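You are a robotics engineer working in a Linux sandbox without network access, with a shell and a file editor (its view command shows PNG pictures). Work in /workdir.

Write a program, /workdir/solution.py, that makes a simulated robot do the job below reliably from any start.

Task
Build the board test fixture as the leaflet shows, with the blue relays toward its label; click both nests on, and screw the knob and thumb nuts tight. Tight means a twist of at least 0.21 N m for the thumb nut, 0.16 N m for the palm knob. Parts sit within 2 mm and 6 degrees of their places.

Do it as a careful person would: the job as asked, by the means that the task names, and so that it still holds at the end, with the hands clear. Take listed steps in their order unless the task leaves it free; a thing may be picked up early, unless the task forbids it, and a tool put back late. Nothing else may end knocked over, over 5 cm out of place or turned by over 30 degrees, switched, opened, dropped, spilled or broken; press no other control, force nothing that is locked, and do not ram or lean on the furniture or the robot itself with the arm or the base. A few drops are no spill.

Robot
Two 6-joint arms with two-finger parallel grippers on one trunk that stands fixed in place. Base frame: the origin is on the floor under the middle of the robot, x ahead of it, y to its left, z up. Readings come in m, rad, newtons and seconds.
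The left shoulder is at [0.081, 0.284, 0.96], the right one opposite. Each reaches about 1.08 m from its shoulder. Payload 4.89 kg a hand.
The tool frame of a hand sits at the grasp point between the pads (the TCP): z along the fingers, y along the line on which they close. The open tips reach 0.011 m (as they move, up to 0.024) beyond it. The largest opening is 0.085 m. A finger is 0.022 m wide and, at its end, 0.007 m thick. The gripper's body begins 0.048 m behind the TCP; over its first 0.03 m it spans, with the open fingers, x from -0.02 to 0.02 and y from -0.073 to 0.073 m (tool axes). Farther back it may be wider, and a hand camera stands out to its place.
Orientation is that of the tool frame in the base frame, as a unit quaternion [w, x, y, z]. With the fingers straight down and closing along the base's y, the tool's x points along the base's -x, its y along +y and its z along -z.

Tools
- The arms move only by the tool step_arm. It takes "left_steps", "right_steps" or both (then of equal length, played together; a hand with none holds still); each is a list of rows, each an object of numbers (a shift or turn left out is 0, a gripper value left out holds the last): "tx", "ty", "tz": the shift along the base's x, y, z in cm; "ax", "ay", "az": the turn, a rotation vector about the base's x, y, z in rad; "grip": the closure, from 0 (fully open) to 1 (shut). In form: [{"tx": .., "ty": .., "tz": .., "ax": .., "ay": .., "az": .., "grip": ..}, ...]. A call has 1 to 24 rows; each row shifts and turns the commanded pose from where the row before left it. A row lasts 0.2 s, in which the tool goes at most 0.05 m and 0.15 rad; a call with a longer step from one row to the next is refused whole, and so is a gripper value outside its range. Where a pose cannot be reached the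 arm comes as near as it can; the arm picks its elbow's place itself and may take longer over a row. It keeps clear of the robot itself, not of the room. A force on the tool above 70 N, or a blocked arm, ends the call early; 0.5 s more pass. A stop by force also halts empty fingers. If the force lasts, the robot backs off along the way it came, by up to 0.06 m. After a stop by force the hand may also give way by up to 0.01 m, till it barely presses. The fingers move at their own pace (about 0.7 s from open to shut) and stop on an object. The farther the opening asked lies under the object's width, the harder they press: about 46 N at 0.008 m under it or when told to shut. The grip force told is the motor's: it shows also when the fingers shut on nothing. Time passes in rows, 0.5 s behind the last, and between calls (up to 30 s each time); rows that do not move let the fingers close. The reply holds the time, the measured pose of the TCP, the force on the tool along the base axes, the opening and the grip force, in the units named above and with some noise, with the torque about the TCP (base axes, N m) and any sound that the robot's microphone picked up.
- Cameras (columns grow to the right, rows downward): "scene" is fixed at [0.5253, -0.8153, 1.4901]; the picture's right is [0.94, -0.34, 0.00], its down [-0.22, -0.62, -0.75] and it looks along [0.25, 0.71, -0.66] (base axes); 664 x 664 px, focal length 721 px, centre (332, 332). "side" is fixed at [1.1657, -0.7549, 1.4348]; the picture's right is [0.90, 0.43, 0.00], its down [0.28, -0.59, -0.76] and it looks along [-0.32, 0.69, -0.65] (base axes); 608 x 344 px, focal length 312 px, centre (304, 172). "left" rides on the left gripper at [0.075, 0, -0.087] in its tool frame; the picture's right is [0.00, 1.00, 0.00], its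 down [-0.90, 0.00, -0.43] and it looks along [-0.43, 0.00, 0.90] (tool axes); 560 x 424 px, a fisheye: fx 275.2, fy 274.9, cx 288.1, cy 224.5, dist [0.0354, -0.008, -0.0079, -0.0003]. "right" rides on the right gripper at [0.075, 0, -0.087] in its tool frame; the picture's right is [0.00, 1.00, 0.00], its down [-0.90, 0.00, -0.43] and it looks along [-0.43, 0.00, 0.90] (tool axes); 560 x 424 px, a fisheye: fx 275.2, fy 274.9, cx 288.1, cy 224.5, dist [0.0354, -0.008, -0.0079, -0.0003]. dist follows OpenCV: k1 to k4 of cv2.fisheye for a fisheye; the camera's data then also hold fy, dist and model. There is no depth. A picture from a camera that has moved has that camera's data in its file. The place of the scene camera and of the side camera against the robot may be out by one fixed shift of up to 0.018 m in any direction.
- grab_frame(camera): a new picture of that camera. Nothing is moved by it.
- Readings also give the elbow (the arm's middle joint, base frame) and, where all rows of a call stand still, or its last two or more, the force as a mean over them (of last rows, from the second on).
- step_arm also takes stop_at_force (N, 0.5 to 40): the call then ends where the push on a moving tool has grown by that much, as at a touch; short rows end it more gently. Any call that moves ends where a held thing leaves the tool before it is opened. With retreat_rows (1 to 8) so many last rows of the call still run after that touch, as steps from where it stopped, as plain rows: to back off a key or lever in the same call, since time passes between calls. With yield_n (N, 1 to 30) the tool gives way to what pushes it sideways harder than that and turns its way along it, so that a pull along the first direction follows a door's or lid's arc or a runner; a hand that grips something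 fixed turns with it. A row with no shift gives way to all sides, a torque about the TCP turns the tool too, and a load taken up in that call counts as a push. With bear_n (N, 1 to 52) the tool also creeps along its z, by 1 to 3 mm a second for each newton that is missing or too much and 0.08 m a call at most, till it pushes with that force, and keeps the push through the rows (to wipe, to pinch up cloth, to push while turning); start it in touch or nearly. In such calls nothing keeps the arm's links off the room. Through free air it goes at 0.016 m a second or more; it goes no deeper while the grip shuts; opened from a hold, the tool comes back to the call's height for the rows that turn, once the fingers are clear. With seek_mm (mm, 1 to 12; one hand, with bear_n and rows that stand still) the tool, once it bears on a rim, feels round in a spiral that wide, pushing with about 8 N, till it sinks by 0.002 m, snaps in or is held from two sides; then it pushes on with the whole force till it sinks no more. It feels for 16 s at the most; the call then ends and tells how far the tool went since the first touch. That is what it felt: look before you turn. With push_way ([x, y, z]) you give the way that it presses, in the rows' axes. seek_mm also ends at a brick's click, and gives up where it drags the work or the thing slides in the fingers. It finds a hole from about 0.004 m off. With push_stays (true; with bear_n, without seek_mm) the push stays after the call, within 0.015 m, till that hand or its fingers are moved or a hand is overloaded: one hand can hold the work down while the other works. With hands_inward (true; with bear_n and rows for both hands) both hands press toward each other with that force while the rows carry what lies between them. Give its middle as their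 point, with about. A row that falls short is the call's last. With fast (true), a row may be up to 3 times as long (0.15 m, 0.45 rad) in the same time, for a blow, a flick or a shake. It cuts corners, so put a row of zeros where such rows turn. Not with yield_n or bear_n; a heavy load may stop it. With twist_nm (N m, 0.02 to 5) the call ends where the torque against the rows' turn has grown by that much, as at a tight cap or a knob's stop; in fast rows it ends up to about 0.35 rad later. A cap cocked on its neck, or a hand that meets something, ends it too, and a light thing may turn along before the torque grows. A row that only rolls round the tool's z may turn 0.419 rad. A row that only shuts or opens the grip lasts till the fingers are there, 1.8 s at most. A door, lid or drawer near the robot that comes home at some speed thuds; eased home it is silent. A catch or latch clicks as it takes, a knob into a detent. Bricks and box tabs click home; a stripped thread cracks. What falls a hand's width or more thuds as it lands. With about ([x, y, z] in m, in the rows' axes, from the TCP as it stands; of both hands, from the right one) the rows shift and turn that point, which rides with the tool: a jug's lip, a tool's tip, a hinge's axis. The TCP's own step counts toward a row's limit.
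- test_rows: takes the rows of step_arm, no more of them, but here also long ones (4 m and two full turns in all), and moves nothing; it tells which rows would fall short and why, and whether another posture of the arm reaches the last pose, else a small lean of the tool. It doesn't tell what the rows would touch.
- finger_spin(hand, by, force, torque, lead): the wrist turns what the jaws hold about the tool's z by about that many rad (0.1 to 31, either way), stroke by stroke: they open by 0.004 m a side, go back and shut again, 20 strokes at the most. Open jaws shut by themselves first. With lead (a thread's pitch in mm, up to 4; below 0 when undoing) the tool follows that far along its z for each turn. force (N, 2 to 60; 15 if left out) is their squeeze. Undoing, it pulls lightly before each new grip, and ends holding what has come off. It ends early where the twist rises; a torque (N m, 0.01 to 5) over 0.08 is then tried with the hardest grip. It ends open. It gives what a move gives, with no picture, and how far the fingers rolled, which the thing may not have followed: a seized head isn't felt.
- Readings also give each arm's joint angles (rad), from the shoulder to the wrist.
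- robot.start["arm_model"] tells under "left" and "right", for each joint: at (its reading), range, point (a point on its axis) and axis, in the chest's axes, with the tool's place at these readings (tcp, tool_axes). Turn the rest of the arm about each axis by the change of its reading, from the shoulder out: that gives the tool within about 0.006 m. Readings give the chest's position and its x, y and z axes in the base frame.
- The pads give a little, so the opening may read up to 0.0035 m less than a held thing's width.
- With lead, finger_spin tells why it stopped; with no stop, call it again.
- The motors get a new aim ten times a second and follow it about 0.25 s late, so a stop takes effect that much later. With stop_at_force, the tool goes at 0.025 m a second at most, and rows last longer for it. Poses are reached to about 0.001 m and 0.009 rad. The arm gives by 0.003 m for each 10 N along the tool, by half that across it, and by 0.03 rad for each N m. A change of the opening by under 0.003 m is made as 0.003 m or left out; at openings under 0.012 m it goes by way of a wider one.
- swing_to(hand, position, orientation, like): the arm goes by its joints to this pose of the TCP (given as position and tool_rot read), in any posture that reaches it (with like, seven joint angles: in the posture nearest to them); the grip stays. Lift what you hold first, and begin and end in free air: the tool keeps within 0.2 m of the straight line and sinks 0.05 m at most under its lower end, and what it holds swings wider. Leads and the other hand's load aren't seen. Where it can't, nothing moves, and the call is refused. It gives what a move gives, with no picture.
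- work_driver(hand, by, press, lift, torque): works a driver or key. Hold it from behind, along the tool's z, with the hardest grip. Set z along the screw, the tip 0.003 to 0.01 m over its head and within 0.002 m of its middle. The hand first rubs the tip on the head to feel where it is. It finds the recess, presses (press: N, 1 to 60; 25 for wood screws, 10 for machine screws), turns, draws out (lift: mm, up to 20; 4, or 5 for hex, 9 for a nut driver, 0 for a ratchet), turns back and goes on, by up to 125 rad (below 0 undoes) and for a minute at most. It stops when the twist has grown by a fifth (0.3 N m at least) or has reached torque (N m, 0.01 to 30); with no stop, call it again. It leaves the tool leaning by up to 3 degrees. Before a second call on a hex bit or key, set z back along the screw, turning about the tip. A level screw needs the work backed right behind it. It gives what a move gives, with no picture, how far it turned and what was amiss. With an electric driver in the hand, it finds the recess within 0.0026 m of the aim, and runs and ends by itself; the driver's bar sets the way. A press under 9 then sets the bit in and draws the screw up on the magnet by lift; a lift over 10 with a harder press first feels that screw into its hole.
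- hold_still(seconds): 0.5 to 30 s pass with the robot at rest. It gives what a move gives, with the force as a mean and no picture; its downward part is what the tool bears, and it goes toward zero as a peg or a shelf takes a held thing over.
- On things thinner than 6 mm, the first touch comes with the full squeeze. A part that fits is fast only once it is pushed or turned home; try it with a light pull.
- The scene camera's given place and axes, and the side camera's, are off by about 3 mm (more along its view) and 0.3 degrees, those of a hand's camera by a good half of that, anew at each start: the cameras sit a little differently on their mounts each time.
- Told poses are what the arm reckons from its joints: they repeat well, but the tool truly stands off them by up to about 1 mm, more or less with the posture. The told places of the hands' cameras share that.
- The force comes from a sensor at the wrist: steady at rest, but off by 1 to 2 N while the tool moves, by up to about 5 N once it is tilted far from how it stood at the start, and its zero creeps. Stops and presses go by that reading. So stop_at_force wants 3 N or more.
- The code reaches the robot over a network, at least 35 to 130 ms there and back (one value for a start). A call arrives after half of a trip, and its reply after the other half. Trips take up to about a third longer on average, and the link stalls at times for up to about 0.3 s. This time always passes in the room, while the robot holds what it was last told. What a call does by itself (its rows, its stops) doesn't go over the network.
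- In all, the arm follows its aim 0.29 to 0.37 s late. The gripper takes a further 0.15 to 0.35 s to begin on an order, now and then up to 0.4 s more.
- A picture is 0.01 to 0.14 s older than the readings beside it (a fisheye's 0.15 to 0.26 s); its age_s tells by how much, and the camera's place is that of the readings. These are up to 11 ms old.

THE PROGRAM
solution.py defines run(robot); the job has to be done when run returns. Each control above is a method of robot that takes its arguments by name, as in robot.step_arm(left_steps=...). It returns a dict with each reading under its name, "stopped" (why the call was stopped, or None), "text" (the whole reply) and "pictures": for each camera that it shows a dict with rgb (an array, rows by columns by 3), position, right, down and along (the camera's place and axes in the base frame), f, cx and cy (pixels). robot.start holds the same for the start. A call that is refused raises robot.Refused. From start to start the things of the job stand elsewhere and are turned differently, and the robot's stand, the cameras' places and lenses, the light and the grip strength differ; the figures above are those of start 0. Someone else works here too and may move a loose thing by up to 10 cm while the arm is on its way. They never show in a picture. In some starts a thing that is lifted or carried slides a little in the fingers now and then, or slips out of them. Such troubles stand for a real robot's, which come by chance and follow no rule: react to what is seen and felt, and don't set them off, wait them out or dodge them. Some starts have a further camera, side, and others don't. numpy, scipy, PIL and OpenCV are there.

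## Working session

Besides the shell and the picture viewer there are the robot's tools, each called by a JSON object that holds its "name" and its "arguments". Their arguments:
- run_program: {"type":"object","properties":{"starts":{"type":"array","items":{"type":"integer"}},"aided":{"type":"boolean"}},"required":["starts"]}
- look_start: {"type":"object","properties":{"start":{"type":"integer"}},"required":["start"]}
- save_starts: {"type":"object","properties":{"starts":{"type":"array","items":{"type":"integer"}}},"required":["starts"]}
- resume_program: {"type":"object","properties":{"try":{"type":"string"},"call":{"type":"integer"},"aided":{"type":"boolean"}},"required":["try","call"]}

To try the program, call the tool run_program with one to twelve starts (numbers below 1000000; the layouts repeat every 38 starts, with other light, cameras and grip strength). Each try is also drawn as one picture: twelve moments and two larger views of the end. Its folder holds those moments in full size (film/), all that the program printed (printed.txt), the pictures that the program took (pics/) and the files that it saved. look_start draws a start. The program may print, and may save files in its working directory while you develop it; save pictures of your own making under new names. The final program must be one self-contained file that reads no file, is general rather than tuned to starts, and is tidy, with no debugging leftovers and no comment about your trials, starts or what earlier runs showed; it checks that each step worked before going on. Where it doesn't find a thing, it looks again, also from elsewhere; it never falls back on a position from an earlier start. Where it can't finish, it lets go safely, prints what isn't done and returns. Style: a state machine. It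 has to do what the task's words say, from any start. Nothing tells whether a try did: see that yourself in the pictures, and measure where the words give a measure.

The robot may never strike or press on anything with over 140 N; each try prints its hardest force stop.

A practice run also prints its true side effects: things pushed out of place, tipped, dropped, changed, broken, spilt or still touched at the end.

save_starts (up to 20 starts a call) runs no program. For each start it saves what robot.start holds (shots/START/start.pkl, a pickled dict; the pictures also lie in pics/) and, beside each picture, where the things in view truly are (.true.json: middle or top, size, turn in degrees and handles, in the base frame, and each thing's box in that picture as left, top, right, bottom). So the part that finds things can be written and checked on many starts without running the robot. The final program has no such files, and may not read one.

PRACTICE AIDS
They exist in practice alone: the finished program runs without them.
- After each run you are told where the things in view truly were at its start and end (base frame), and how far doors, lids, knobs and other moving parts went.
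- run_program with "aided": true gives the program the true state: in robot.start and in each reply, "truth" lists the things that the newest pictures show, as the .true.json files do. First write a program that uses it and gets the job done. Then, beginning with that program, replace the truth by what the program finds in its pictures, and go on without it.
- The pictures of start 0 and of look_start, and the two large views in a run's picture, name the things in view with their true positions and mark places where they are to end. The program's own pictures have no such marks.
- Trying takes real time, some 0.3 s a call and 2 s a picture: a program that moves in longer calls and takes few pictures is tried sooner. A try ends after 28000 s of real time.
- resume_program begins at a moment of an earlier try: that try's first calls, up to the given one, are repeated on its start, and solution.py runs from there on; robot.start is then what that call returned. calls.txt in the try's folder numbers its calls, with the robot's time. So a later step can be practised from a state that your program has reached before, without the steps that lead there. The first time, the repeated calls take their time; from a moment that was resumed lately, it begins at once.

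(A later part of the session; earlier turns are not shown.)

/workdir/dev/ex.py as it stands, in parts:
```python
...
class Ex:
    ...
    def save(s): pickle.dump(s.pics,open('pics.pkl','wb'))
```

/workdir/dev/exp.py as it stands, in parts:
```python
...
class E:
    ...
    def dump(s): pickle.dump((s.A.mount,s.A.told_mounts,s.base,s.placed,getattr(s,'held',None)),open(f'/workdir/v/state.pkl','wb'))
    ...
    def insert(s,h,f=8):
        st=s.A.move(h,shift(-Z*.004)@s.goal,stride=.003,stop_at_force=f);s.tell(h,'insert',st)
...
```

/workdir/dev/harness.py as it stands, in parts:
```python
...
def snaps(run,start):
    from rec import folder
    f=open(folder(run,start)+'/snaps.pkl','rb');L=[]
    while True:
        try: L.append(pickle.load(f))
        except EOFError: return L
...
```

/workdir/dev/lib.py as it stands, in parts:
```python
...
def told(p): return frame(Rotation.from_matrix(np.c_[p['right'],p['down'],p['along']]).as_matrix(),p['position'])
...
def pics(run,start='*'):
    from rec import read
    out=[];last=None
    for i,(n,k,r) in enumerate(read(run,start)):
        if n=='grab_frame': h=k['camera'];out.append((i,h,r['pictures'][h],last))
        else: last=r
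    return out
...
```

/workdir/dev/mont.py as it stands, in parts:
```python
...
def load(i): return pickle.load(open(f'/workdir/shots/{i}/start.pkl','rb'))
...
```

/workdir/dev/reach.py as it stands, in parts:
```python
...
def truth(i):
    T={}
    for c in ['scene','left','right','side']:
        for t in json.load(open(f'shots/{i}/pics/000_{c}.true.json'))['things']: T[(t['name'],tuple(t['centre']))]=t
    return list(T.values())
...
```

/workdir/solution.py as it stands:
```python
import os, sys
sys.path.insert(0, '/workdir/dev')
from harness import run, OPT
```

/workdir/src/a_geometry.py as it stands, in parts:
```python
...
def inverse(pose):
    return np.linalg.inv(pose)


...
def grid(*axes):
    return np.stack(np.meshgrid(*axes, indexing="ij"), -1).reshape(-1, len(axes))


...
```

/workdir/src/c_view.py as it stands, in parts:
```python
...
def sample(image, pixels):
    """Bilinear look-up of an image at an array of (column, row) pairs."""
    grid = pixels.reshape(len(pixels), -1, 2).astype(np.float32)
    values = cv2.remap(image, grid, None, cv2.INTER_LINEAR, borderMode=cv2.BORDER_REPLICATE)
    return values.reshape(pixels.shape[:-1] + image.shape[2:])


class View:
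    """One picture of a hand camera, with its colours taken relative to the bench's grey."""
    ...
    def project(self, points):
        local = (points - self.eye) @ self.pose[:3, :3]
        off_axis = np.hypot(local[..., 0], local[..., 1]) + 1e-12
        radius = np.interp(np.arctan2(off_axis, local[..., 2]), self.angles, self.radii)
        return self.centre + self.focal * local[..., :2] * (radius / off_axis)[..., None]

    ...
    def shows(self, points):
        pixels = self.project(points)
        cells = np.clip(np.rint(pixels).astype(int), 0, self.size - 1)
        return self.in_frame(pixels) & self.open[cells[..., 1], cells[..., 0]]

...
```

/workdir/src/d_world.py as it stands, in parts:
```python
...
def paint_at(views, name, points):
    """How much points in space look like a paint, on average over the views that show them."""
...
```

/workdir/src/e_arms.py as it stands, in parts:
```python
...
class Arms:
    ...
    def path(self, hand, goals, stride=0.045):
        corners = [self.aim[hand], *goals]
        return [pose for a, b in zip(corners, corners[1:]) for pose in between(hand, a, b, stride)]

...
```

View /workdir/v/a.png

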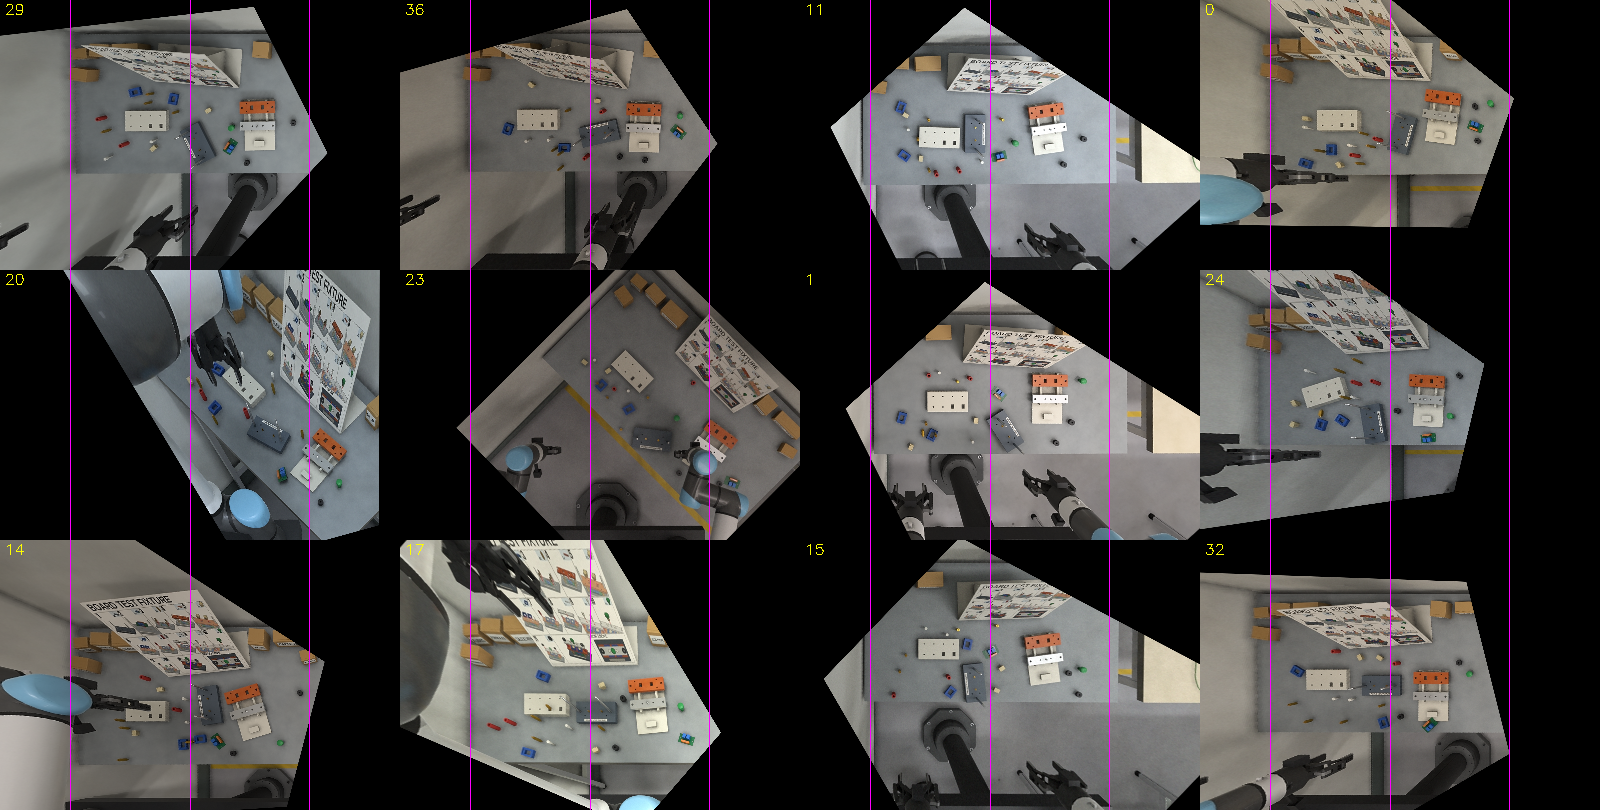

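```bash
cd /workdir; mkdir -p first; cat > dev/first.py <<'E'
"""Keeps the first views of runs as small pickles."""
import sys;sys.path.insert(0,'/workdir/dev')
from harness import *
def keep(run):
  for d in sorted(glob.glob(f'/workdir/runs/{int(run):03d}_*')):
    st=int(d.split('start')[-1]);n=[s['n'] for s in snaps(run,st) if s['state']=='choose'][0]
    P=[(i,h,dict(p,rgb=cv2.imencode('.png',p['rgb'])[1]),{h+'_gripper_width':r[h+'_gripper_width']}) for i,h,p,r in pics(run,st) if i<=n]
    pickle.dump(P,open(f'/workdir/first/{st}.pkl','wb'))
def first(st,count=99):
    P=[(i,h,dict(p,rgb=cv2.imdecode(p['rgb'],1)),r) for i,h,p,r in pickle.load(open(f'/workdir/first/{st}.pkl','rb'))][:count]
    C={h:np.median([View(h,p,told(p)@inverse(MOUNT),MOUNT,.085).cast for i,g,p,r in P if g==h],0) for h in HANDS}
    return [View(h,p,told(p)@inverse(MOUNT),MOUNT,.085,C[h]) for i,h,p,r in P]
ALL=lambda:sorted(int(os.path.basename(f)[:-4]) for f in glob.glob('/workdir/first/*.pkl'))
if __name__=='__main__':
    for r in sys.argv[1:]: keep(r)
E
python3 dev/first.py 23 24; du -sh first; cat > /tmp/w.py <<'E'
import sys;sys.path.insert(0,'/workdir/dev')
from first import *
ims=[]
xs,ys=np.arange(1.45,0.1,-.005),np.arange(.95,-1.05,-.005)
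P=grid(xs,ys,[BENCH]).reshape(len(xs),len(ys),3)
for s in (105,112,99,90):
    V=first(s,4)
    for v in V[:2]: ims.append(sample(v.rgb,v.project(P))*v.shows(P)[...,None])
    ims.append(cv2.resize(V[0].rgb,None,fx=.63,fy=.63,interpolation=cv2.INTER_AREA))
    ims.append(np.dstack([np.uint8(paint_at(V,'edge',P)**.5*255)]*3))
save(ims,4)
E
python3 /tmp/w.py
```

```text
83M	first
```

View /workdir/v/a.png

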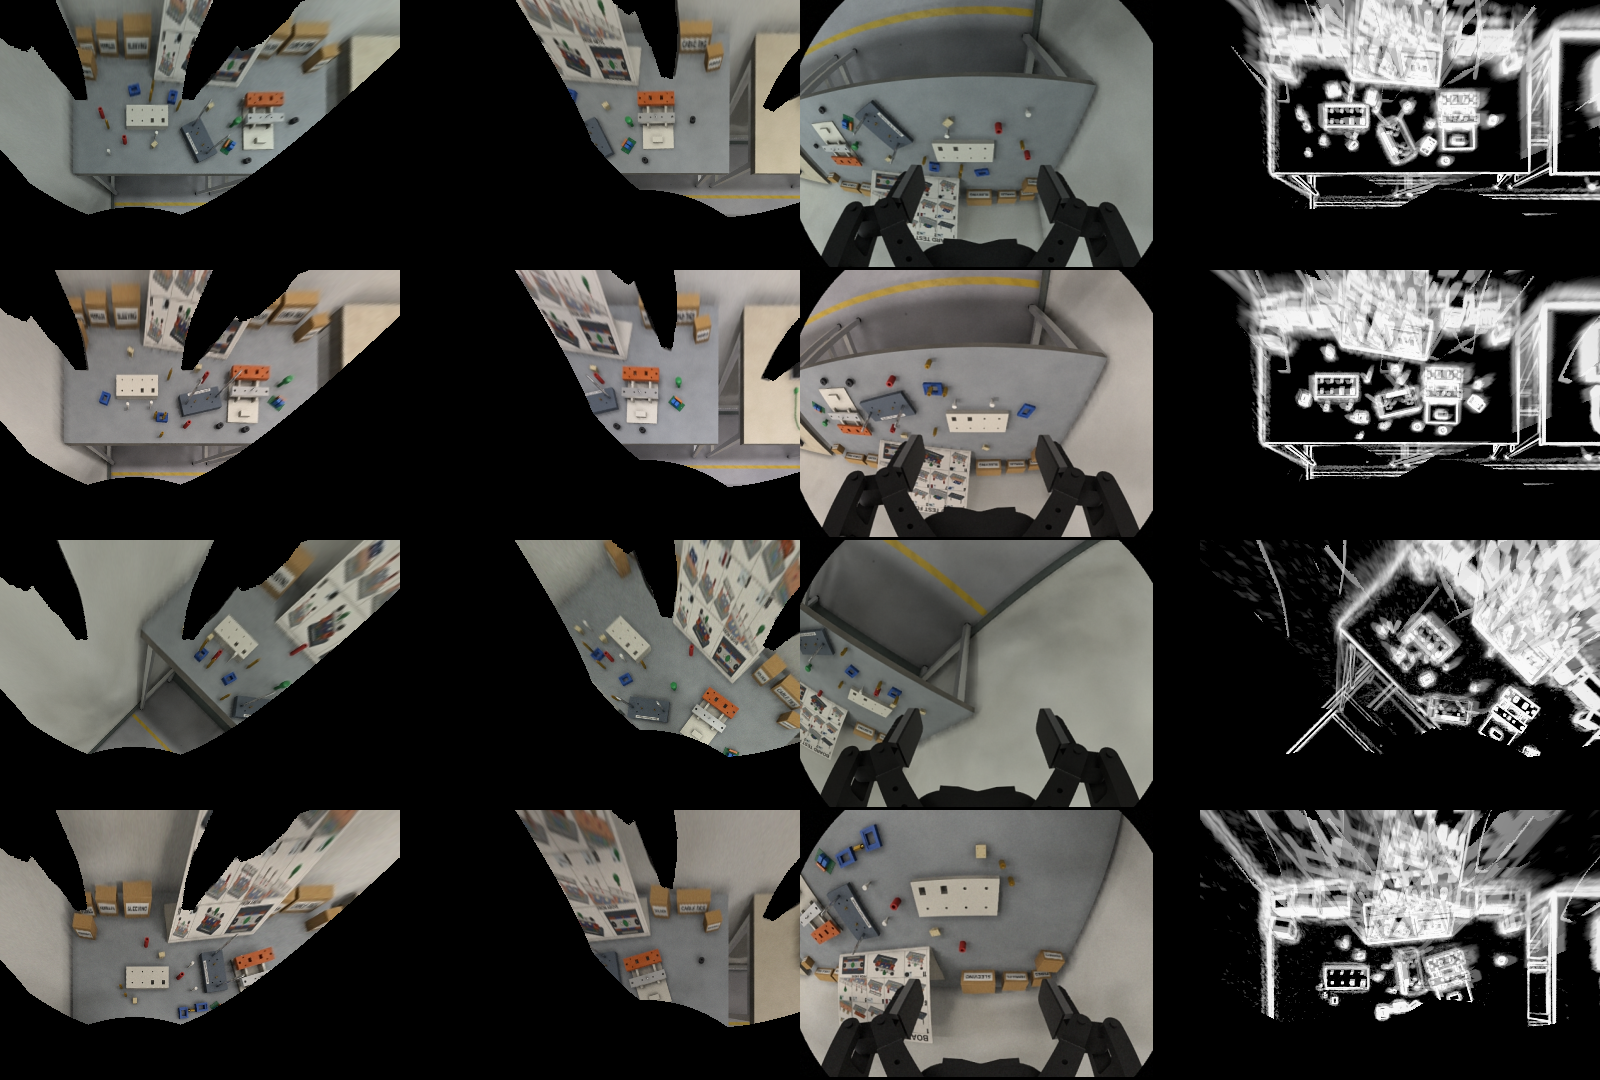

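```bash
cd /workdir; cat > /tmp/w2.py <<'E'
import sys;sys.path.insert(0,'/workdir/dev')
from first import *
# measure the bench in starts where it is square to the robot
for s in ALL():
    if s%38 in (20,21,23): continue
    V=first(s);xs,ys=np.arange(.25,1.35,.002),np.arange(-.85,.8,.002)
    P=grid(xs,ys,[BENCH]).reshape(len(xs),len(ys),3);tot=0;w=1e-6
    gx=gy=0
    for v in V:
        ok=cv2.erode(np.uint8(v.shows(P)),np.ones((7,7)))*(0.4/np.linalg.norm(P-v.eye,axis=-1))**2
        im=sample(v.contrast,v.project(P))*(1,4,4)
        gx=gx+ok*np.minimum(np.linalg.norm(np.gradient(im,axis=0),axis=-1),.05);gy=gy+ok*np.minimum(np.linalg.norm(np.gradient(im,axis=1),axis=-1),.05);w=w+ok
    px=(gx[:,150:700].sum(1)/w[:,150:700].sum(1));f=xs[np.argmax(np.where(xs<.7,px,0))]
    rows=(xs>f+.02)&(xs<f+.42);py=gy[rows].sum(0)/w[rows].sum(0)
    l=ys[np.argmax(np.where(ys>.5,py,0))];r=ys[np.argmax(np.where((ys<l-1.2)&(ys>l-1.34),py,0))]
    cols=(ys>r)&(ys<l);pb=gx[:,cols].sum(1)/w[:,cols].sum(1);b=xs[np.argmax(np.where((xs>f+.58)&(xs<f+.75),pb,0))]
    lf=snaps(23 if s in(90,92,93,97,99,100,101,80) else 24,s)[-1]['leaflet']
    print(s,s%38,f'front {f:.3f} left {l:.3f} right {r:.3f} width {l-r:.3f} depth? {b-f:.3f} leaflet from front {lf[0,3]-f:.3f} from left {l-lf[1,3]:.3f} yaw {np.arctan2(lf[1,0],lf[0,0])/DEG+90:.1f}', 'parts from left',round(l-max(t['centre'][1] for t in truth(s)),3),'front',round(min(t['centre'][0] for t in truth(s))-f,3))
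E
python3 /tmp/w2.py
```

```text
80 4 front 0.634 left 0.604 right -0.690 width 1.294 depth? 0.592 leaflet from front 0.473 from left 0.649 yaw -0.8 parts from left 0.219 front 0.042
81 5 front 0.536 left 0.604 right -0.690 width 1.294 depth? 0.596 leaflet from front 0.451 from left 0.679 yaw -1.3 parts from left 0.289 front 0.087
86 10 front 0.434 left 0.654 right -0.642 width 1.296 depth? 0.610 leaflet from front 0.423 from left 0.655 yaw -3.8 parts from left 0.29 front 0.041
90 14 front 0.336 left 0.598 right -0.690 width 1.288 depth? 0.624 leaflet from front 0.467 from left 0.690 yaw 5.9 parts from left 0.253 front 0.025
91 15 front 0.632 left 0.652 right -0.640 width 1.292 depth? 0.618 leaflet from front 0.422 from left 0.694 yaw 2.1 parts from left 0.16 front 0.044
92 16 front 0.534 left 0.604 right -0.692 width 1.296 depth? 0.598 leaflet from front 0.413 from left 0.650 yaw 3.3 parts from left 0.324 front 0.03
93 17 front 0.334 left 0.604 right -0.688 width 1.292 depth? 0.606 leaflet from front 0.480 from left 0.642 yaw 1.6 parts from left 0.159 front 0.046
94 18 front 0.534 left 0.646 right -0.636 width 1.282 depth? 0.614 leaflet from front 0.462 from left 0.638 yaw 7.6 parts from left 0.166 front 0.021
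100 24 front 0.586 left 0.700 right -0.592 width 1.292 depth? 0.646 leaflet from front 0.472 from left 0.683 yaw 3.5 parts from left 0.217 front 0.032
101 25 front 0.634 left 0.606 right -0.686 width 1.292 depth? 0.640 leaflet from front 0.435 from left 0.642 yaw -4.1 parts from left 0.17 front 0.035
104 28 front 0.442 left 0.600 right -0.690 width 1.290 depth? 0.746 leaflet from front 0.623 from left 0.623 yaw 1.3 parts from left 0.194 front 0.18
105 29 front 0.586 left 0.586 right -0.692 width 1.278 depth? 0.598 leaflet from front 0.447 from left 0.611 yaw -4.3 parts from left 0.146 front 0.057
107 31 front 0.532 left 0.588 right -0.692 width 1.280 depth? 0.596 leaflet from front 0.450 from left 0.637 yaw -1.9 parts from left 0.178 front 0.082
108 32 front 0.484 left 0.700 right -0.596 width 1.296 depth? 0.604 leaflet from front 0.440 from left 0.692 yaw 4.0 parts from left 0.214 front 0.04
110 34 front 0.534 left 0.602 right -0.690 width 1.292 depth? 0.648 leaflet from front 0.465 from left 0.697 yaw 2.2 parts from left 0.215 front 0.035
112 36 front 0.586 left 0.632 right -0.638 width 1.270 depth? 0.594 leaflet from front 0.435 from left 0.689 yaw -9.5 parts from left 0.318 front 0.03
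```

```bash
cd /workdir; grep -n "leaflet\|LEAFLET" src/*.py dev/*.py | grep -v "^src/d_world.py.*def find_leaflet" | cut -c1-190
```

```text
src/b2_parts.py:39:LEAFLET = Shape([Solid([rectangle(420, 180, 0, (0, 90)), rectangle(420, 6, 258, (0, 152))], "print")])
src/d_world.py:148:    """The pose of the leaflet, which also gives the lie of the bench."""
src/d_world.py:158:    return fit(LEAFLET, poses[np.argmax(inside - 0.7 * outside)], views, LEVEL, 25 * MM)
src/d_world.py:161:def find_cartons(views, leaflet):
src/d_world.py:164:    seen = paint_at(views, "card", apply(leaflet, grid(xs, ys, [45]) * MM).reshape(len(xs), len(ys), 3)) > 0.45
src/d_world.py:167:             leaflet) for column, row, columns, rows, _ in cv2.connectedComponentsWithStats(solid)[2][1:]]
src/d_world.py:186:        self.leaflet, self.scenery, self.things = None, [], []
src/d_world.py:241:        across, back, _ = apply(inverse(self.leaflet), point)
src/d_world.py:260:                    self.accept(kind, *locate_by_outline(kind, self.leaflet, views, self.sure_bodies(kind)), views)
src/f_space.py:17:        if world.leaflet is not None:
src/f_space.py:18:            self.walls += [wall @ inverse(world.leaflet) for wall in np.array([[1, 0, 0, 0.64], [0, -1, 0, 0.22]])]
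src/f_space.py:19:            bodies += [(LEAFLET, world.leaflet @ shift((side * 6 * MM, -8 * MM, 0))) for side in (1, -1)]
src/g_plan.py:153:    spots = apply(world.leaflet, grid(np.arange(-0.5, 0.5, 0.01), np.arange(-0.39, -0.1, 0.01), [0]))
src/h_job.py:5:# Where the hands first look for the leaflet: x, y and heading of the left hand, then of the right.
src/h_job.py:52:                self.world.leaflet = find_leaflet(self.views)
src/h_job.py:53:                if match(LEAFLET, self.world.leaflet, self.views) > 0.38:
src/h_job.py:62:        world.leaflet = fit(LEAFLET, world.leaflet, views, LEVEL, 15 * MM)
src/h_job.py:63:        world.scenery = [(LEAFLET, world.leaflet), *find_cartons(views, world.leaflet)]
src/h_job.py:500:        return [apply(self.world.leaflet, np.array([x, y, 0])) for k, x in enumerate(across) for y in back[::(-1) ** k]]
dev/e1.py:93:                    self.accept(kind, *locate_by_outline(kind, self.leaflet, views, others), views)
dev/e1.py:137:                    self.accept(kind, *locate_by_outline(kind, self.leaflet, views, others), views)''','''                    self.accept(kind, *locate_by_outline(kind, self.le
dev/harness.py:13:    d=dict(n=R.n,state=name,leaflet=W.leaflet,cartons=[b[0].solids[0].rings for b in W.scenery[1:]],things=[th(t) for t in W.things],fitted=[(k.name,p) for k,p in W.fitted]
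dev/harness.py:25:    W=J.world;K={k.name:k for k in KINDS.values()};W.leaflet=d['leaflet']
dev/harness.py:26:    W.scenery=[(LEAFLET,W.leaflet)]+[(Shape([Solid(r/MM,'card')]),W.leaflet) for r in d['cartons']]
dev/harness.py:66:            if name=='survey': x=[(t.kind.name.split()[-1],round(float(t.score),2)) for t in J.world.things if t.score<CERTAIN],len(J.world.things),J.world.leaflet[:2,3]
dev/pl.py:6:        V,W=survey(run,s);pickle.dump((W.leaflet,[(b.solids[0].rings/MM) for b,p in W.scenery[1:]],[(t.kind.name,t.pose,t.score) for t in W.things]),open(f,'wb'))
dev/pl.py:7:    L,C,T=pickle.load(open(f,'rb'));W=World();W.leaflet=L;W.scenery=[(LEAFLET,L)]+[(Shape([Solid(r,'card')]),L) for r in C]
dev/sv.py:17:    V=views(run,s)[:14];W=World();W.leaflet=find_leaflet(V[:4] if run!=5 else V[2:6]+V[9:14]);W.leaflet=fit(LEAFLET,W.leaflet,V,LEVEL,8*MM)
dev/sv.py:18:    W.scenery=[(LEAFLET,W.leaflet),*find_cartons(V,W.leaflet)]
```

```bash
cd /workdir && ls && wc -l src/*.py && cat src/a_geometry.py src/c_view.py
```

```text
dev
first
pics
runs
shots
solution.py
src
src_021
src_022
start0
v
   234 src/a_geometry.py
    40 src/b1_hand.py
    39 src/b2_parts.py
   108 src/b3_kinds.py
   275 src/c_view.py
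   343 src/d_world.py
   141 src/e_arms.py
    91 src/f_space.py
   235 src/g_plan.py
   507 src/h_job.py
  2013 total
import itertools
from dataclasses import dataclass, replace
from functools import cached_property, lru_cache

import cv2
import numpy as np
from scipy.spatial.transform import Rotation

MM = 0.001
DEG = np.pi / 180
X, Y, Z = np.eye(3)
HANDS = ("left", "right")
BENCH = 0.74
UNTRACKED = "plain"


# ---------------------------------------------------------------- poses

def unit(v):
    return v / np.maximum(np.linalg.norm(v, axis=-1, keepdims=True), 1e-12)


def frame(rot=np.eye(3), at=(0, 0, 0)):
    pose = np.eye(4)
    pose[:3, :3], pose[:3, 3] = rot, at
    return pose


def shift(by):
    return frame(at=by)


def raised(pose, height):
    return shift(Z * height) @ pose


def turn(vector):
    return frame(cv2.Rodrigues(np.asarray(vector, float))[0])


def inverse(pose):
    return np.linalg.inv(pose)


def apply(pose, points):
    """Carries points by one pose or by a stack of poses."""
    moved = points @ np.swapaxes(pose[..., :3, :3], -1, -2)
    return moved + (pose[:3, 3] if pose.ndim == 2 else pose[..., None, :3, 3])


def nudged(pose, step):
    """Shifts a pose and turns it about its own origin, in the outer axes."""
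    return frame(turn(step[3:6])[:3, :3] @ pose[:3, :3], pose[:3, 3] + step[:3])


def gap(a, b):
    """The step that nudges pose a into pose b."""
    spin = Rotation.from_matrix(b[:3, :3] @ a[:3, :3].T).as_rotvec()
    return np.r_[b[:3, 3] - a[:3, 3], spin]


def aligned(pose, own_axis, direction):
    """Turns a pose the shortest way until one of its axes points along direction."""
    now = pose[:3, :3] @ own_axis
    about = np.cross(now, direction)
    angle = np.arctan2(np.linalg.norm(about), now @ direction)
    return nudged(pose, np.r_[0, 0, 0, unit(about) * angle])


def grid(*axes):
    return np.stack(np.meshgrid(*axes, indexing="ij"), -1).reshape(-1, len(axes))


def ramp(value, zero, one):
    return np.clip((value - zero) / (one - zero), 0, 1)


# ---------------------------------------------------------------- shapes

class Solid:
    """A convex body of one paint, given as a stack of rings of corners."""

    def __init__(self, rings, paint):
        self.rings, self.paint = np.asarray(rings, float) * MM, paint
        self.corners = self.rings.reshape(-1, 3)
        self.middle = (self.corners.min(0) + self.corners.max(0)) / 2
        self.radius = np.linalg.norm(self.corners - self.middle, axis=1).max()
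        around = np.roll(self.rings, -1, 1) - self.rings
        self.sides = unit(np.cross(around[:-1], np.diff(self.rings, axis=0)))
        self.up = unit(np.cross(around[0, 0], around[0, 1]))
        self.normals = np.vstack([self.sides.reshape(-1, 3), -self.up, self.up])
        self.levels = (self.corners @ self.normals.T).max(0)

    def edges(self):
        """Yields both ends of each edge and the normals of the faces that meet there."""
        count = self.rings.shape[1]
        faces = [[-self.up] * count, *self.sides, [self.up] * count]
        for k, ring in enumerate(self.rings):
            for i in range(count):
                yield ring[i], ring[(i + 1) % count], faces[k][i], faces[k + 1][i]
                if k:
                    yield self.rings[k - 1][i], ring[i], faces[k][i - 1], faces[k][i]

    @cached_property
    def patches(self):
        """Groups of points whose hulls make up the solid, each small enough to stay convex in a fisheye."""
        if self.radius < 0.1:
            return self.corners[None]
        slices = np.linspace(self.rings[:, [0, 3]], self.rings[:, [1, 2]], 9).reshape(9, -1, 3)
        return np.concatenate([slices[:-1], slices[1:]], 1)

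    def contains(self, points):
        return (points @ self.normals.T < self.levels).all(-1)

    def entry(self, origins, rays):
        """How far each ray goes until it enters; infinite where it misses."""
        slope = rays @ self.normals.T
        slope = np.where(np.abs(slope) < 1e-9, 1e-9, slope)
        run = (self.levels - origins @ self.normals.T) / slope
        enters = np.where(slope < 0, run, 0).max(-1)
        leaves = np.where(slope > 0, run, np.inf).min(-1)
        return np.where(enters < leaves, enters, np.inf)


def rectangle(length, width, z, at=(0, 0)):
    return [(at[0] + i * length / 2, at[1] + j * width / 2, z)
            for i, j in ((1, 1), (-1, 1), (-1, -1), (1, -1))]


def circle(diameter, z, at=(0, 0), sides=20):
    return [(at[0] + diameter / 2 * np.cos(a), at[1] + diameter / 2 * np.sin(a), z)
            for a in np.arange(sides) * 2 * np.pi / sides]


def box(paint, length, width, low, high, at=(0, 0)):
    return Solid([rectangle(length, width, z, at) for z in (low, high)], paint)


def hollow_box(paint, length, width, low, high, hole_length, hole_width):
    ends = [box(paint, (length - hole_length) / 2, hole_width, low, high, (side * (length + hole_length) / 4, 0))
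            for side in (1, -1)]
    return ends + [box(paint, length, (width - hole_width) / 2, low, high, (0, side * (width + hole_width) / 4))
                   for side in (1, -1)]


def lathe(paint, profile, at=(0, 0), sides=20):
    """A turned body from pairs of height and diameter."""
    return Solid([circle(diameter, z, at, sides) for z, diameter in profile], paint)


class Shape:
    """Solids, plus flat outlines (holes, labels) that face the way they wind."""

    def __init__(self, solids, marks=(), spacing=None, creases=True):
        self.solids, self.marks = solids, marks
        self.corners = np.vstack([solid.corners for solid in solids])
        self.middle = (self.corners.min(0) + self.corners.max(0)) / 2
        self.radius = np.linalg.norm(self.corners - self.middle, axis=1).max()
        spacing = spacing or self.radius / 22.2 + 0.5 * MM
        edges = [(*edge, solid.paint) for solid in solids if solid.paint != UNTRACKED
                 for edge in solid.edges()]
        for mark in marks:
            mark = np.asarray(mark) * MM
            facing = unit(np.cross(mark[1] - mark[0], mark[2] - mark[1]))
            edges += [(a, b, facing, facing, "mark") for a, b in zip(mark, np.roll(mark, -1, 0))]
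        samples = []
        for a, b, *rest in edges:
            count = int(np.linalg.norm(b - a) / spacing) + 1
            samples += [(a + (b - a) * (k + 0.5) / count, unit(b - a), *rest) for k in range(count)]
        columns = list(map(np.array, zip(*samples)))
        real = ~self._seams(*columns)
        self.points, self.along, self.face_a, self.face_b, self.paint = (column[real] for column in columns)
        self.marked = self.paint == "mark"
        self.sharp = creases & ((self.face_a * self.face_b).sum(1) < 0.6)

    def _seams(self, points, along, face_a, face_b, paint):
        """The edge points at which a solid goes on flush into another of its paint."""
        filled = 0
        for a, b in itertools.product((0.04 * MM, -0.04 * MM), repeat=2):
            beside = points + a * face_a + b * face_b
            filled += np.any([solid.contains(beside) & (paint == solid.paint) for solid in self.solids], 0)
        return (np.abs((face_a * face_b).sum(1)) < 0.1) & (filled % 2 == 0)


def joined(bodies):
    """One shape made of several (shape, pose)."""
    return Shape([Solid(apply(pose, solid.rings) / MM, solid.paint) for shape, pose in bodies for solid in shape.solids],
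                 [apply(pose, np.multiply(mark, MM)) / MM for shape, pose in bodies for mark in shape.marks])


@lru_cache(64)
def cloud(shape, spacing=4 * MM):
    """Points spread over the edges and faces of a shape."""
    points = []
    for solid in shape.solids:
        points += [np.linspace(a, b, int(np.linalg.norm(b - a) / spacing) + 2) for a, b, _, _ in solid.edges()]
        lattice = grid(*(np.arange(low, high, spacing) for low, high in zip(solid.corners.min(0), solid.corners.max(0))))
        outside = lattice @ solid.normals.T - solid.levels
        depth = outside.max(1, keepdims=True)
        points.append((lattice - depth * solid.normals[outside.argmax(1)])[np.abs(depth[:, 0] / spacing + 0.49) < 0.5])
    return np.unique(np.vstack(points).round(4), axis=0)


def distance_to(bodies, points):
    """Roughly how far points lie outside the bench and some (shape, pose); negative inside."""
    distance = points[:, 2] - BENCH
    for shape, pose in bodies:
        local = apply(inverse(pose), points)
        for solid in shape.solids if np.linalg.norm(local - shape.middle, axis=1).min() < shape.radius + 0.01 else ():
            distance = np.minimum(distance, (local @ solid.normals.T - solid.levels).max(1))
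    return distance


def first_hits(bodies, eye, rays):
    """For each ray: distance, paint and index of the first (shape, pose) that it meets."""
    depth = np.full(len(rays), np.inf)
    paint = np.full(len(rays), "", "U8")
    owner = np.full(len(rays), -1)
    for index, (shape, pose) in enumerate(bodies):
        origin, local = apply(inverse(pose), eye), rays @ pose[:3, :3]

        def passing(ball):
            offset = ball.middle - origin
            slack = offset @ offset - ball.radius ** 2
            return np.flatnonzero(local @ offset > (np.sqrt(slack) if slack > 0 else -1))

        for solid in shape.solids if len(passing(shape)) else ():
            near = passing(solid)
            if len(near):
                run = solid.entry(origin, local[near])
                closer = run < depth[near]
                near = near[closer]
                depth[near], paint[near], owner[near] = run[closer], solid.paint, index
    return depth, paint, owner


# ---------------------------------------------------------------- pictures

MOUNT = frame(np.array([[0, -0.90283, -0.43], [1, 0, 0], [0, -0.43, 0.90283]]), (0.0748, 0, -0.0872))


# For each paint: hue and its tolerance in degrees, the chroma at which it fades in and out, the least brightness.
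PAINTS = {"red": (2, 13, (0.22, 0.4, 2, 3), 0), "orange": (28, 14, (0.17, 0.33, 2, 3), 0),
          "brass": (64, 17, (0.19, 0.32, 2, 3), 0), "beige": (65, 22, (0.11, 0.16, 0.27, 0.33), 0.75),
          "cream": (65, 40, (0.03, 0.055, 0.14, 0.2), 0.6), "green": (145, 40, (0.12, 0.26, 2, 3), 0),
          "blue": (244, 28, (0.15, 0.28, 2, 3), 0), "slate": (230, 45, (0.025, 0.05, 0.16, 0.24), 0),
          "metal": (0, 360, (-2, -1, 0.05, 0.08), 0.7), "card": (50, 14, (0.2, 0.3, 2, 3), 0)}


def sample(image, pixels):
    """Bilinear look-up of an image at an array of (column, row) pairs."""
    grid = pixels.reshape(len(pixels), -1, 2).astype(np.float32)
    values = cv2.remap(image, grid, None, cv2.INTER_LINEAR, borderMode=cv2.BORDER_REPLICATE)
    return values.reshape(pixels.shape[:-1] + image.shape[2:])


class View:
    """One picture of a hand camera, with its colours taken relative to the bench's grey."""

    def __init__(self, hand, picture, tool, mount, width, cast=None, load=()):
        self.hand, self.picture, self.tool, self.width = hand, picture, tool, width
        self.pose = tool @ mount
        self.eye = self.pose[:3, 3]
        self.riders = [(hand_shape(width), tool), *((shape, tool @ pose) for shape, pose in load)]
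        self.focal = np.array([picture["f"], picture["fy"]])
        self.centre = np.array([picture["cx"], picture["cy"]])
        self.angles = np.linspace(0, 1.45, 300)
        self.radii = self.angles * np.polyval([*picture["dist"][::-1], 1], self.angles ** 2)
        self.rgb = np.asarray(picture["rgb"])
        self.size = np.array(self.rgb.shape[1::-1])
        self.open = self._open_area()
        patches = cv2.resize(self.rgb.astype(np.float32) + 2, tuple(self.size // 4), interpolation=cv2.INTER_AREA)
        usable = cv2.resize(self.open * 1.0, tuple(self.size // 4), interpolation=cv2.INTER_AREA) > 0.99
        self.cast = commonest_cast(patches[usable]) if cast is None else cast
        light = cv2.resize(bench_light(patches / self.cast, usable), tuple(self.size))
        red, green, blue = cv2.split(((self.rgb + 2.0) / self.cast / light[..., None]).astype(np.float32))
        self.contrast = cv2.merge([(red + green + blue) / 3, red - green, green - blue])
        grey, warm, yellow = cv2.split(cv2.GaussianBlur(self.contrast, (0, 0), 0.8))
        self.brightness = grey + np.maximum(np.maximum(2 * warm + yellow, yellow - warm), -warm - 2 * yellow) / 3
        self.chroma, self.hue = cv2.cartToPolar(warm, yellow, angleInDegrees=True)
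        self.chroma /= self.brightness + 0.08
        self.paints = {}

    def _open_area(self):
        """The pixels inside the lens's circle that the hand and its load do not cover."""
        columns, rows = np.meshgrid(*map(np.arange, self.size))
        inside = np.hypot(columns - self.centre[0], rows - self.centre[1]) < 1.04 * self.focal[0]
        return inside & (cv2.dilate(self.drawn(self.riders), np.ones((5, 5))) == 0)

    def project(self, points):
        local = (points - self.eye) @ self.pose[:3, :3]
        off_axis = np.hypot(local[..., 0], local[..., 1]) + 1e-12
        radius = np.interp(np.arctan2(off_axis, local[..., 2]), self.angles, self.radii)
        return self.centre + self.focal * local[..., :2] * (radius / off_axis)[..., None]

    def rays(self, pixels):
        flat = (pixels - self.centre) / self.focal
        angle = np.interp(np.linalg.norm(flat, axis=-1, keepdims=True), self.radii, self.angles)
        return np.concatenate([unit(flat) * np.sin(angle), np.cos(angle)], -1) @ self.pose[:3, :3].T

    def at_height(self, pixels, height):
        rays = self.rays(pixels)
        return self.eye + rays * (height - self.eye[2]) / np.minimum(rays[..., 2:], -1e-3)

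    def in_frame(self, pixels, border=4):
        inside = ((pixels > border) & (pixels < self.size - 1 - border)).all(-1)
        return inside & (np.linalg.norm(pixels - self.centre, axis=-1) < 1.04 * self.focal[0] - border)

    def shows(self, points):
        pixels = self.project(points)
        cells = np.clip(np.rint(pixels).astype(int), 0, self.size - 1)
        return self.in_frame(pixels) & self.open[cells[..., 1], cells[..., 0]]

    def scale(self, point):
        """Pixels for each metre at a point."""
        return self.focal[0] / np.linalg.norm(point - self.eye)

    def drawn(self, bodies, ink=lambda paint: 1, corner=(0, 0), zoom=1, canvas=None):
        """Draws the solids of some (shape, pose) from far to near, each in the ink of its paint."""
        canvas = np.zeros(self.size[::-1], np.uint8) if canvas is None else canvas
        solids = [(apply(pose, solid.patches), solid.paint) for shape, pose in bodies for solid in shape.solids]
        for patches, paint in sorted(solids, key=lambda solid: solid[0][0, -1, 2] + solid[0][0, 0, 2]):
            for pixels in np.rint((self.project(patches) - corner) * zoom * 8).astype(np.int32):
                cv2.fillConvexPoly(canvas, cv2.convexHull(pixels), ink(paint), shift=3)
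        return canvas

    def hits(self, shape, pose, others, rays):
        """What rays meet first among a body (index 0), the hand with its load, and other bodies."""
        riders = [rider for rider in self.riders if rider[0] is not shape]
        return first_hits([(shape, pose), *riders, *others], self.eye, rays)

    def paint(self, name):
        """How much each pixel looks like a paint, from 0 to 255."""
        if name not in self.paints:
            self.paints[name] = (self._likeness(name) * 255).astype(np.uint8)
        return self.paints[name]

    def _likeness(self, name):
        if name == "black":
            return ramp(self.brightness, 0.72, 0.52) * ramp(self.chroma, 0.17, 0.11)
        if name == "white":
            return self._small_and_white()
        if name == "edge":
            return ramp(cv2.morphologyEx(self.brightness, cv2.MORPH_GRADIENT, np.ones((5, 5))), 0.06, 0.25)
        if name == "print":
            busy, papery = (cv2.blur(self.paint(cue) * self.open, (31, 31)) / 255 for cue in ("edge", "cream"))
            marked = ramp(8 * self.chroma + np.abs(self.brightness - 1), 0.3, 0.5)
            return marked * ramp(busy, 0.1, 0.3) * ramp(papery, 0.1, 0.25)
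        hue, tolerance, chroma, least = PAINTS[name]
        return (ramp(np.abs((self.hue - hue + 180) % 360 - 180), 1.3 * tolerance, 0.7 * tolerance)
                * np.interp(self.chroma, chroma, (0, 1, 1, 0)) * ramp(self.brightness, least - 0.15, least + 0.1))

    def _small_and_white(self):
        """Bright pixels, apart from those that share the tint of a wide bright surface round them."""
        bright = ramp(self.brightness + 3 * self.chroma, 1.14, 1.36) * ramp(self.chroma, 0.14, 0.1)
        window = (int(0.06 * self.focal[0] / max(self.eye[2] - BENCH - 0.05, 0.1)),) * 2
        tint = cv2.GaussianBlur(self.chroma * np.sin(self.hue * DEG), (0, 0), 1.2)
        share = cv2.blur(bright, window) + 1e-3
        unlike = np.abs(tint - cv2.blur(bright * tint, window) / share)
        return bright * np.maximum(ramp(share, 0.25, 0.13), ramp(unlike, 0.004, 0.013))


def commonest_cast(colours):
    """The commonest colour, scaled to a green of one."""
    logs = np.log(colours)
    tones = np.c_[(logs[:, ::2] - logs[:, 1:2]) / 0.02, logs[:, 1] / 0.4]
    alike = np.abs(tones[::97, None] - tones[None]).max(-1) < 1
    return np.median((colours / colours[:, 1:2])[alike[alike.sum(1).argmax()]], axis=0)


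def bench_light(colours, usable):
    """How bright the bench is, or would be, at each place of a picture."""
    grey = colours.mean(-1)
    neutral = usable * (ramp(np.ptp(colours, axis=-1) / grey, 0.05, 0.02) + 1e-3)
    counts, levels = np.histogram(np.log(grey), 40, (np.log(45), np.log(215)), weights=neutral)
    usual = np.exp(levels[np.convolve(counts, np.hanning(9), "same").argmax()] + 0.02)
    weight = neutral * ramp(np.abs(np.log(grey / usual)), 0.4, 0.25)
    return (cv2.GaussianBlur(weight * grey, (0, 0), 8) + 0.03 * usual) / (cv2.GaussianBlur(weight, (0, 0), 8) + 0.03)


# ---------------------------------------------------------------- fitting a shape to pictures

def seen_edges(view, shape, pose, others):
    """The edge points that a view shows: index, paint on either side, and weight."""
    points = apply(pose, shape.points)
    to_eye = unit(apply(inverse(pose), view.eye) - shape.points)
    front_a, front_b = (shape.face_a * to_eye).sum(1), (shape.face_b * to_eye).sum(1)
    outline = front_a * front_b < 0
    inner = (shape.sharp | shape.marked) & (np.minimum(front_a, front_b) > 0.2)
    index = np.flatnonzero((outline | inner) & view.in_frame(view.project(points)))
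    pixels, normals = edge_pixels(view, shape, pose, index)
    rays = view.rays(np.concatenate([pixels, pixels - 2 * normals, pixels + 2 * normals]))
    hits = view.hits(shape, pose, others, rays)
    depth, paint, owner = (values.reshape(3, -1) for values in hits)
    distance = np.linalg.norm(points[index] - view.eye, axis=1)
    crowded = ((owner[1:] > 0) & (depth[1:] < distance - 4 * MM)).any(0)
    seen = (depth[0] > distance - 0.6 * MM) & ~crowded
    paint = np.where((owner[1:] == 0) & (paint[1] != paint[2]), paint[1:], "")
    weight = np.where((paint != "").any(0) | shape.marked[index], 1.0, 0.3)
    seen &= (hits[1].reshape(3, -1)[1:] != UNTRACKED).all(0) | (owner[1:] > 0).any(0)
    return index[seen], paint[:, seen], weight[seen]


def edge_pixels(view, shape, pose, index):
    points = shape.points[index]
    pixels = view.project(apply(pose, points))
    along = unit(view.project(apply(pose, points + 1e-4 * shape.along[index])) - pixels)
    return pixels, along[:, ::-1] * (1, -1)


def edge_offsets(view, pixels, normals, paints, reach):
    """How far along its normal each edge lies in the picture, and how plain it is there."""
    half = int(2 * reach) + 4
    steps = np.arange(-half, half + 1) * 0.5
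    line = pixels[:, None] + steps[:, None] * normals[:, None]
    beside = (normals[:, ::-1] * (1, -1))[:, None]
    profile = sum(sample(view.contrast, line + k * beside) for k in (-1, 0, 1)) / 3
    change = profile[:, 4:] + profile[:, 3:-1] - profile[:, 1:-3] - profile[:, :-4]
    slope = np.linalg.norm(change, axis=-1)[:, 1:-1] / 3
    likeness = np.zeros(line.shape[:2])
    for side, sign in zip(paints, (1, -1)):
        for name in set(side) - {""}:
            likeness[side == name] += sign / 255 * sample(view.paint(name), line[side == name])
    agrees = np.clip(likeness[:, :-8] - likeness[:, 8:], -0.2, 1)
    before, here, after = slope[:, :-2], slope[:, 1:-1], slope[:, 2:]
    steps = steps[4:-4]
    plain = here ** 2 / (here ** 2 + 0.025 ** 2) * ((here >= before) & (here > after))
    merit = plain * here ** 0.3 * (0.35 + agrees) * np.exp(-0.7 * (steps / reach) ** 2)
    best = np.arange(len(pixels)), merit.argmax(1)
    bend = np.minimum(before[best] + after[best] - 2 * here[best], -1e-6)
    return steps[best[1]] + np.clip(0.25 * (before[best] - after[best]) / bend, -0.3, 0.3), plain[best]


def leeway(shifts, turns, axes=np.eye(3)):
    """The weight of a prior pose that may be off by so many mm and degrees along given axes."""
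    basis = np.kron(np.eye(2), axes)
    spread = np.r_[np.multiply(shifts, MM), np.multiply(turns, DEG)]
    return basis @ np.diag(spread ** -2.0) @ basis.T


FREE = leeway((20, 20, 20), (30, 30, 30))
LEVEL = leeway((20, 20, 0.5), (0.1, 0.1, 30))


def fit(shape, pose, views, prior=LEVEL, search=4 * MM, others=(), anchor=None):
    """Moves a pose until the shape's edges lie on the pictures' edges."""
    anchor = pose if anchor is None else anchor
    edges, bloom = {}, 0.0
    for stage, share in enumerate((1, 0.7, 0.45, 0.25, 0.1, 0)):
        rows, offsets, weights, tolerances = [], [], [], []
        for view in views:
            if stage % 2 == 0:
                edges[view] = seen_edges(view, shape, pose, others)
            index, paints, weight = edges[view]
            if len(index) < 3:
                continue
            reach = np.clip(share * search * view.scale(pose[:3, 3]), 1.5, 40)
            pixels, normals = edge_pixels(view, shape, pose, index)
            offset, plain = edge_offsets(view, pixels, normals, paints, reach)
            points = apply(pose, shape.points[index])
            pull = ((view.project(points[:, None] + 1e-5 * np.eye(3)) - pixels[:, None])
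                    * normals[:, None]).sum(-1) / 1e-5
            outward = (paints[0] != "") * 1.0 - (paints[1] != "")
            rows.append(np.c_[pull, np.cross(points - pose[:3, 3], pull), outward])
            offsets.append(offset - bloom * outward)
            weights.append(weight * plain * min(1, 60 / weight.sum()) / 0.5 ** 2)
            tolerances.append(np.full(len(index), 0.2 + 0.25 * reach))
        if not rows:
            break
        rows, offsets, weights, tolerances = map(np.concatenate, (rows, offsets, weights, tolerances))
        stiffness = np.pad(prior, (0, 1))
        stiffness[6, 6] = 0.15 ** -2 if share < 0.2 else 1e6
        back, step = np.r_[gap(pose, anchor), -bloom], np.zeros(7)
        for slack in (3, 2, 1, 1):
            weighted = rows.T * weights / (1 + ((offsets - rows @ step) / (slack * tolerances)) ** 2) ** 2
            step = np.linalg.solve(weighted @ rows + stiffness, weighted @ offsets + stiffness @ back)
        pose, bloom = nudged(pose, step), bloom + step[6]
    return pose


def match(shape, pose, views, others=()):
    """How well the pictures bear out a pose, from 0 to 1, by its edges and by its paints."""
    scores, weights, seen = [(0, 0)], [1e-9], 0
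    for view in views:
        index, paints, weight = seen_edges(view, shape, pose, others)
        if len(index) >= 6:
            offset, plain = edge_offsets(view, *edge_pixels(view, shape, pose, index), paints, 3)
            spread = 0.7 + 0.15 * MM * view.scale(pose[:3, 3])
            edges = np.average(plain * np.exp(-0.5 * (offset / spread) ** 2), weights=weight)
            scores.append((edges, paint_overlap(view, shape, pose, others)))
            weights.append(np.sqrt(weight.sum()) * view.scale(pose[:3, 3]))
            seen += len(index) / len(views)
    match.last = np.average(scores, 0, weights)
    return np.sqrt(np.prod(np.average(scores, 0, weights)) * ramp(seen, 0, 14))


def paint_overlap(view, shape, pose, others):
    """The share of a body that shows its paints, less what spills over its outline."""
    outline = view.project(apply(pose, shape.corners))
    rim = 0.2 * np.ptp(outline, axis=0).max()
    pixels = np.stack(np.meshgrid(*np.linspace(outline.min(0) - rim, outline.max(0) + rim, 26).T), -1).reshape(-1, 2)
    pixels = pixels[view.in_frame(pixels)]
    _, paints, owner = view.hits(shape, pose, others, view.rays(pixels))
    shown = spilt = 0
    for name in set(paints[owner == 0]):
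        likeness = sample(view.paint(name), pixels) / 255
        shown += likeness[(owner == 0) & (paints == name)].sum()
        spilt += likeness[owner < 0].sum() * (name != "metal") * np.mean(paints[owner == 0] == name)
    return shown / ((owner == 0).sum() + 0.7 * spilt + 1e-9)
```

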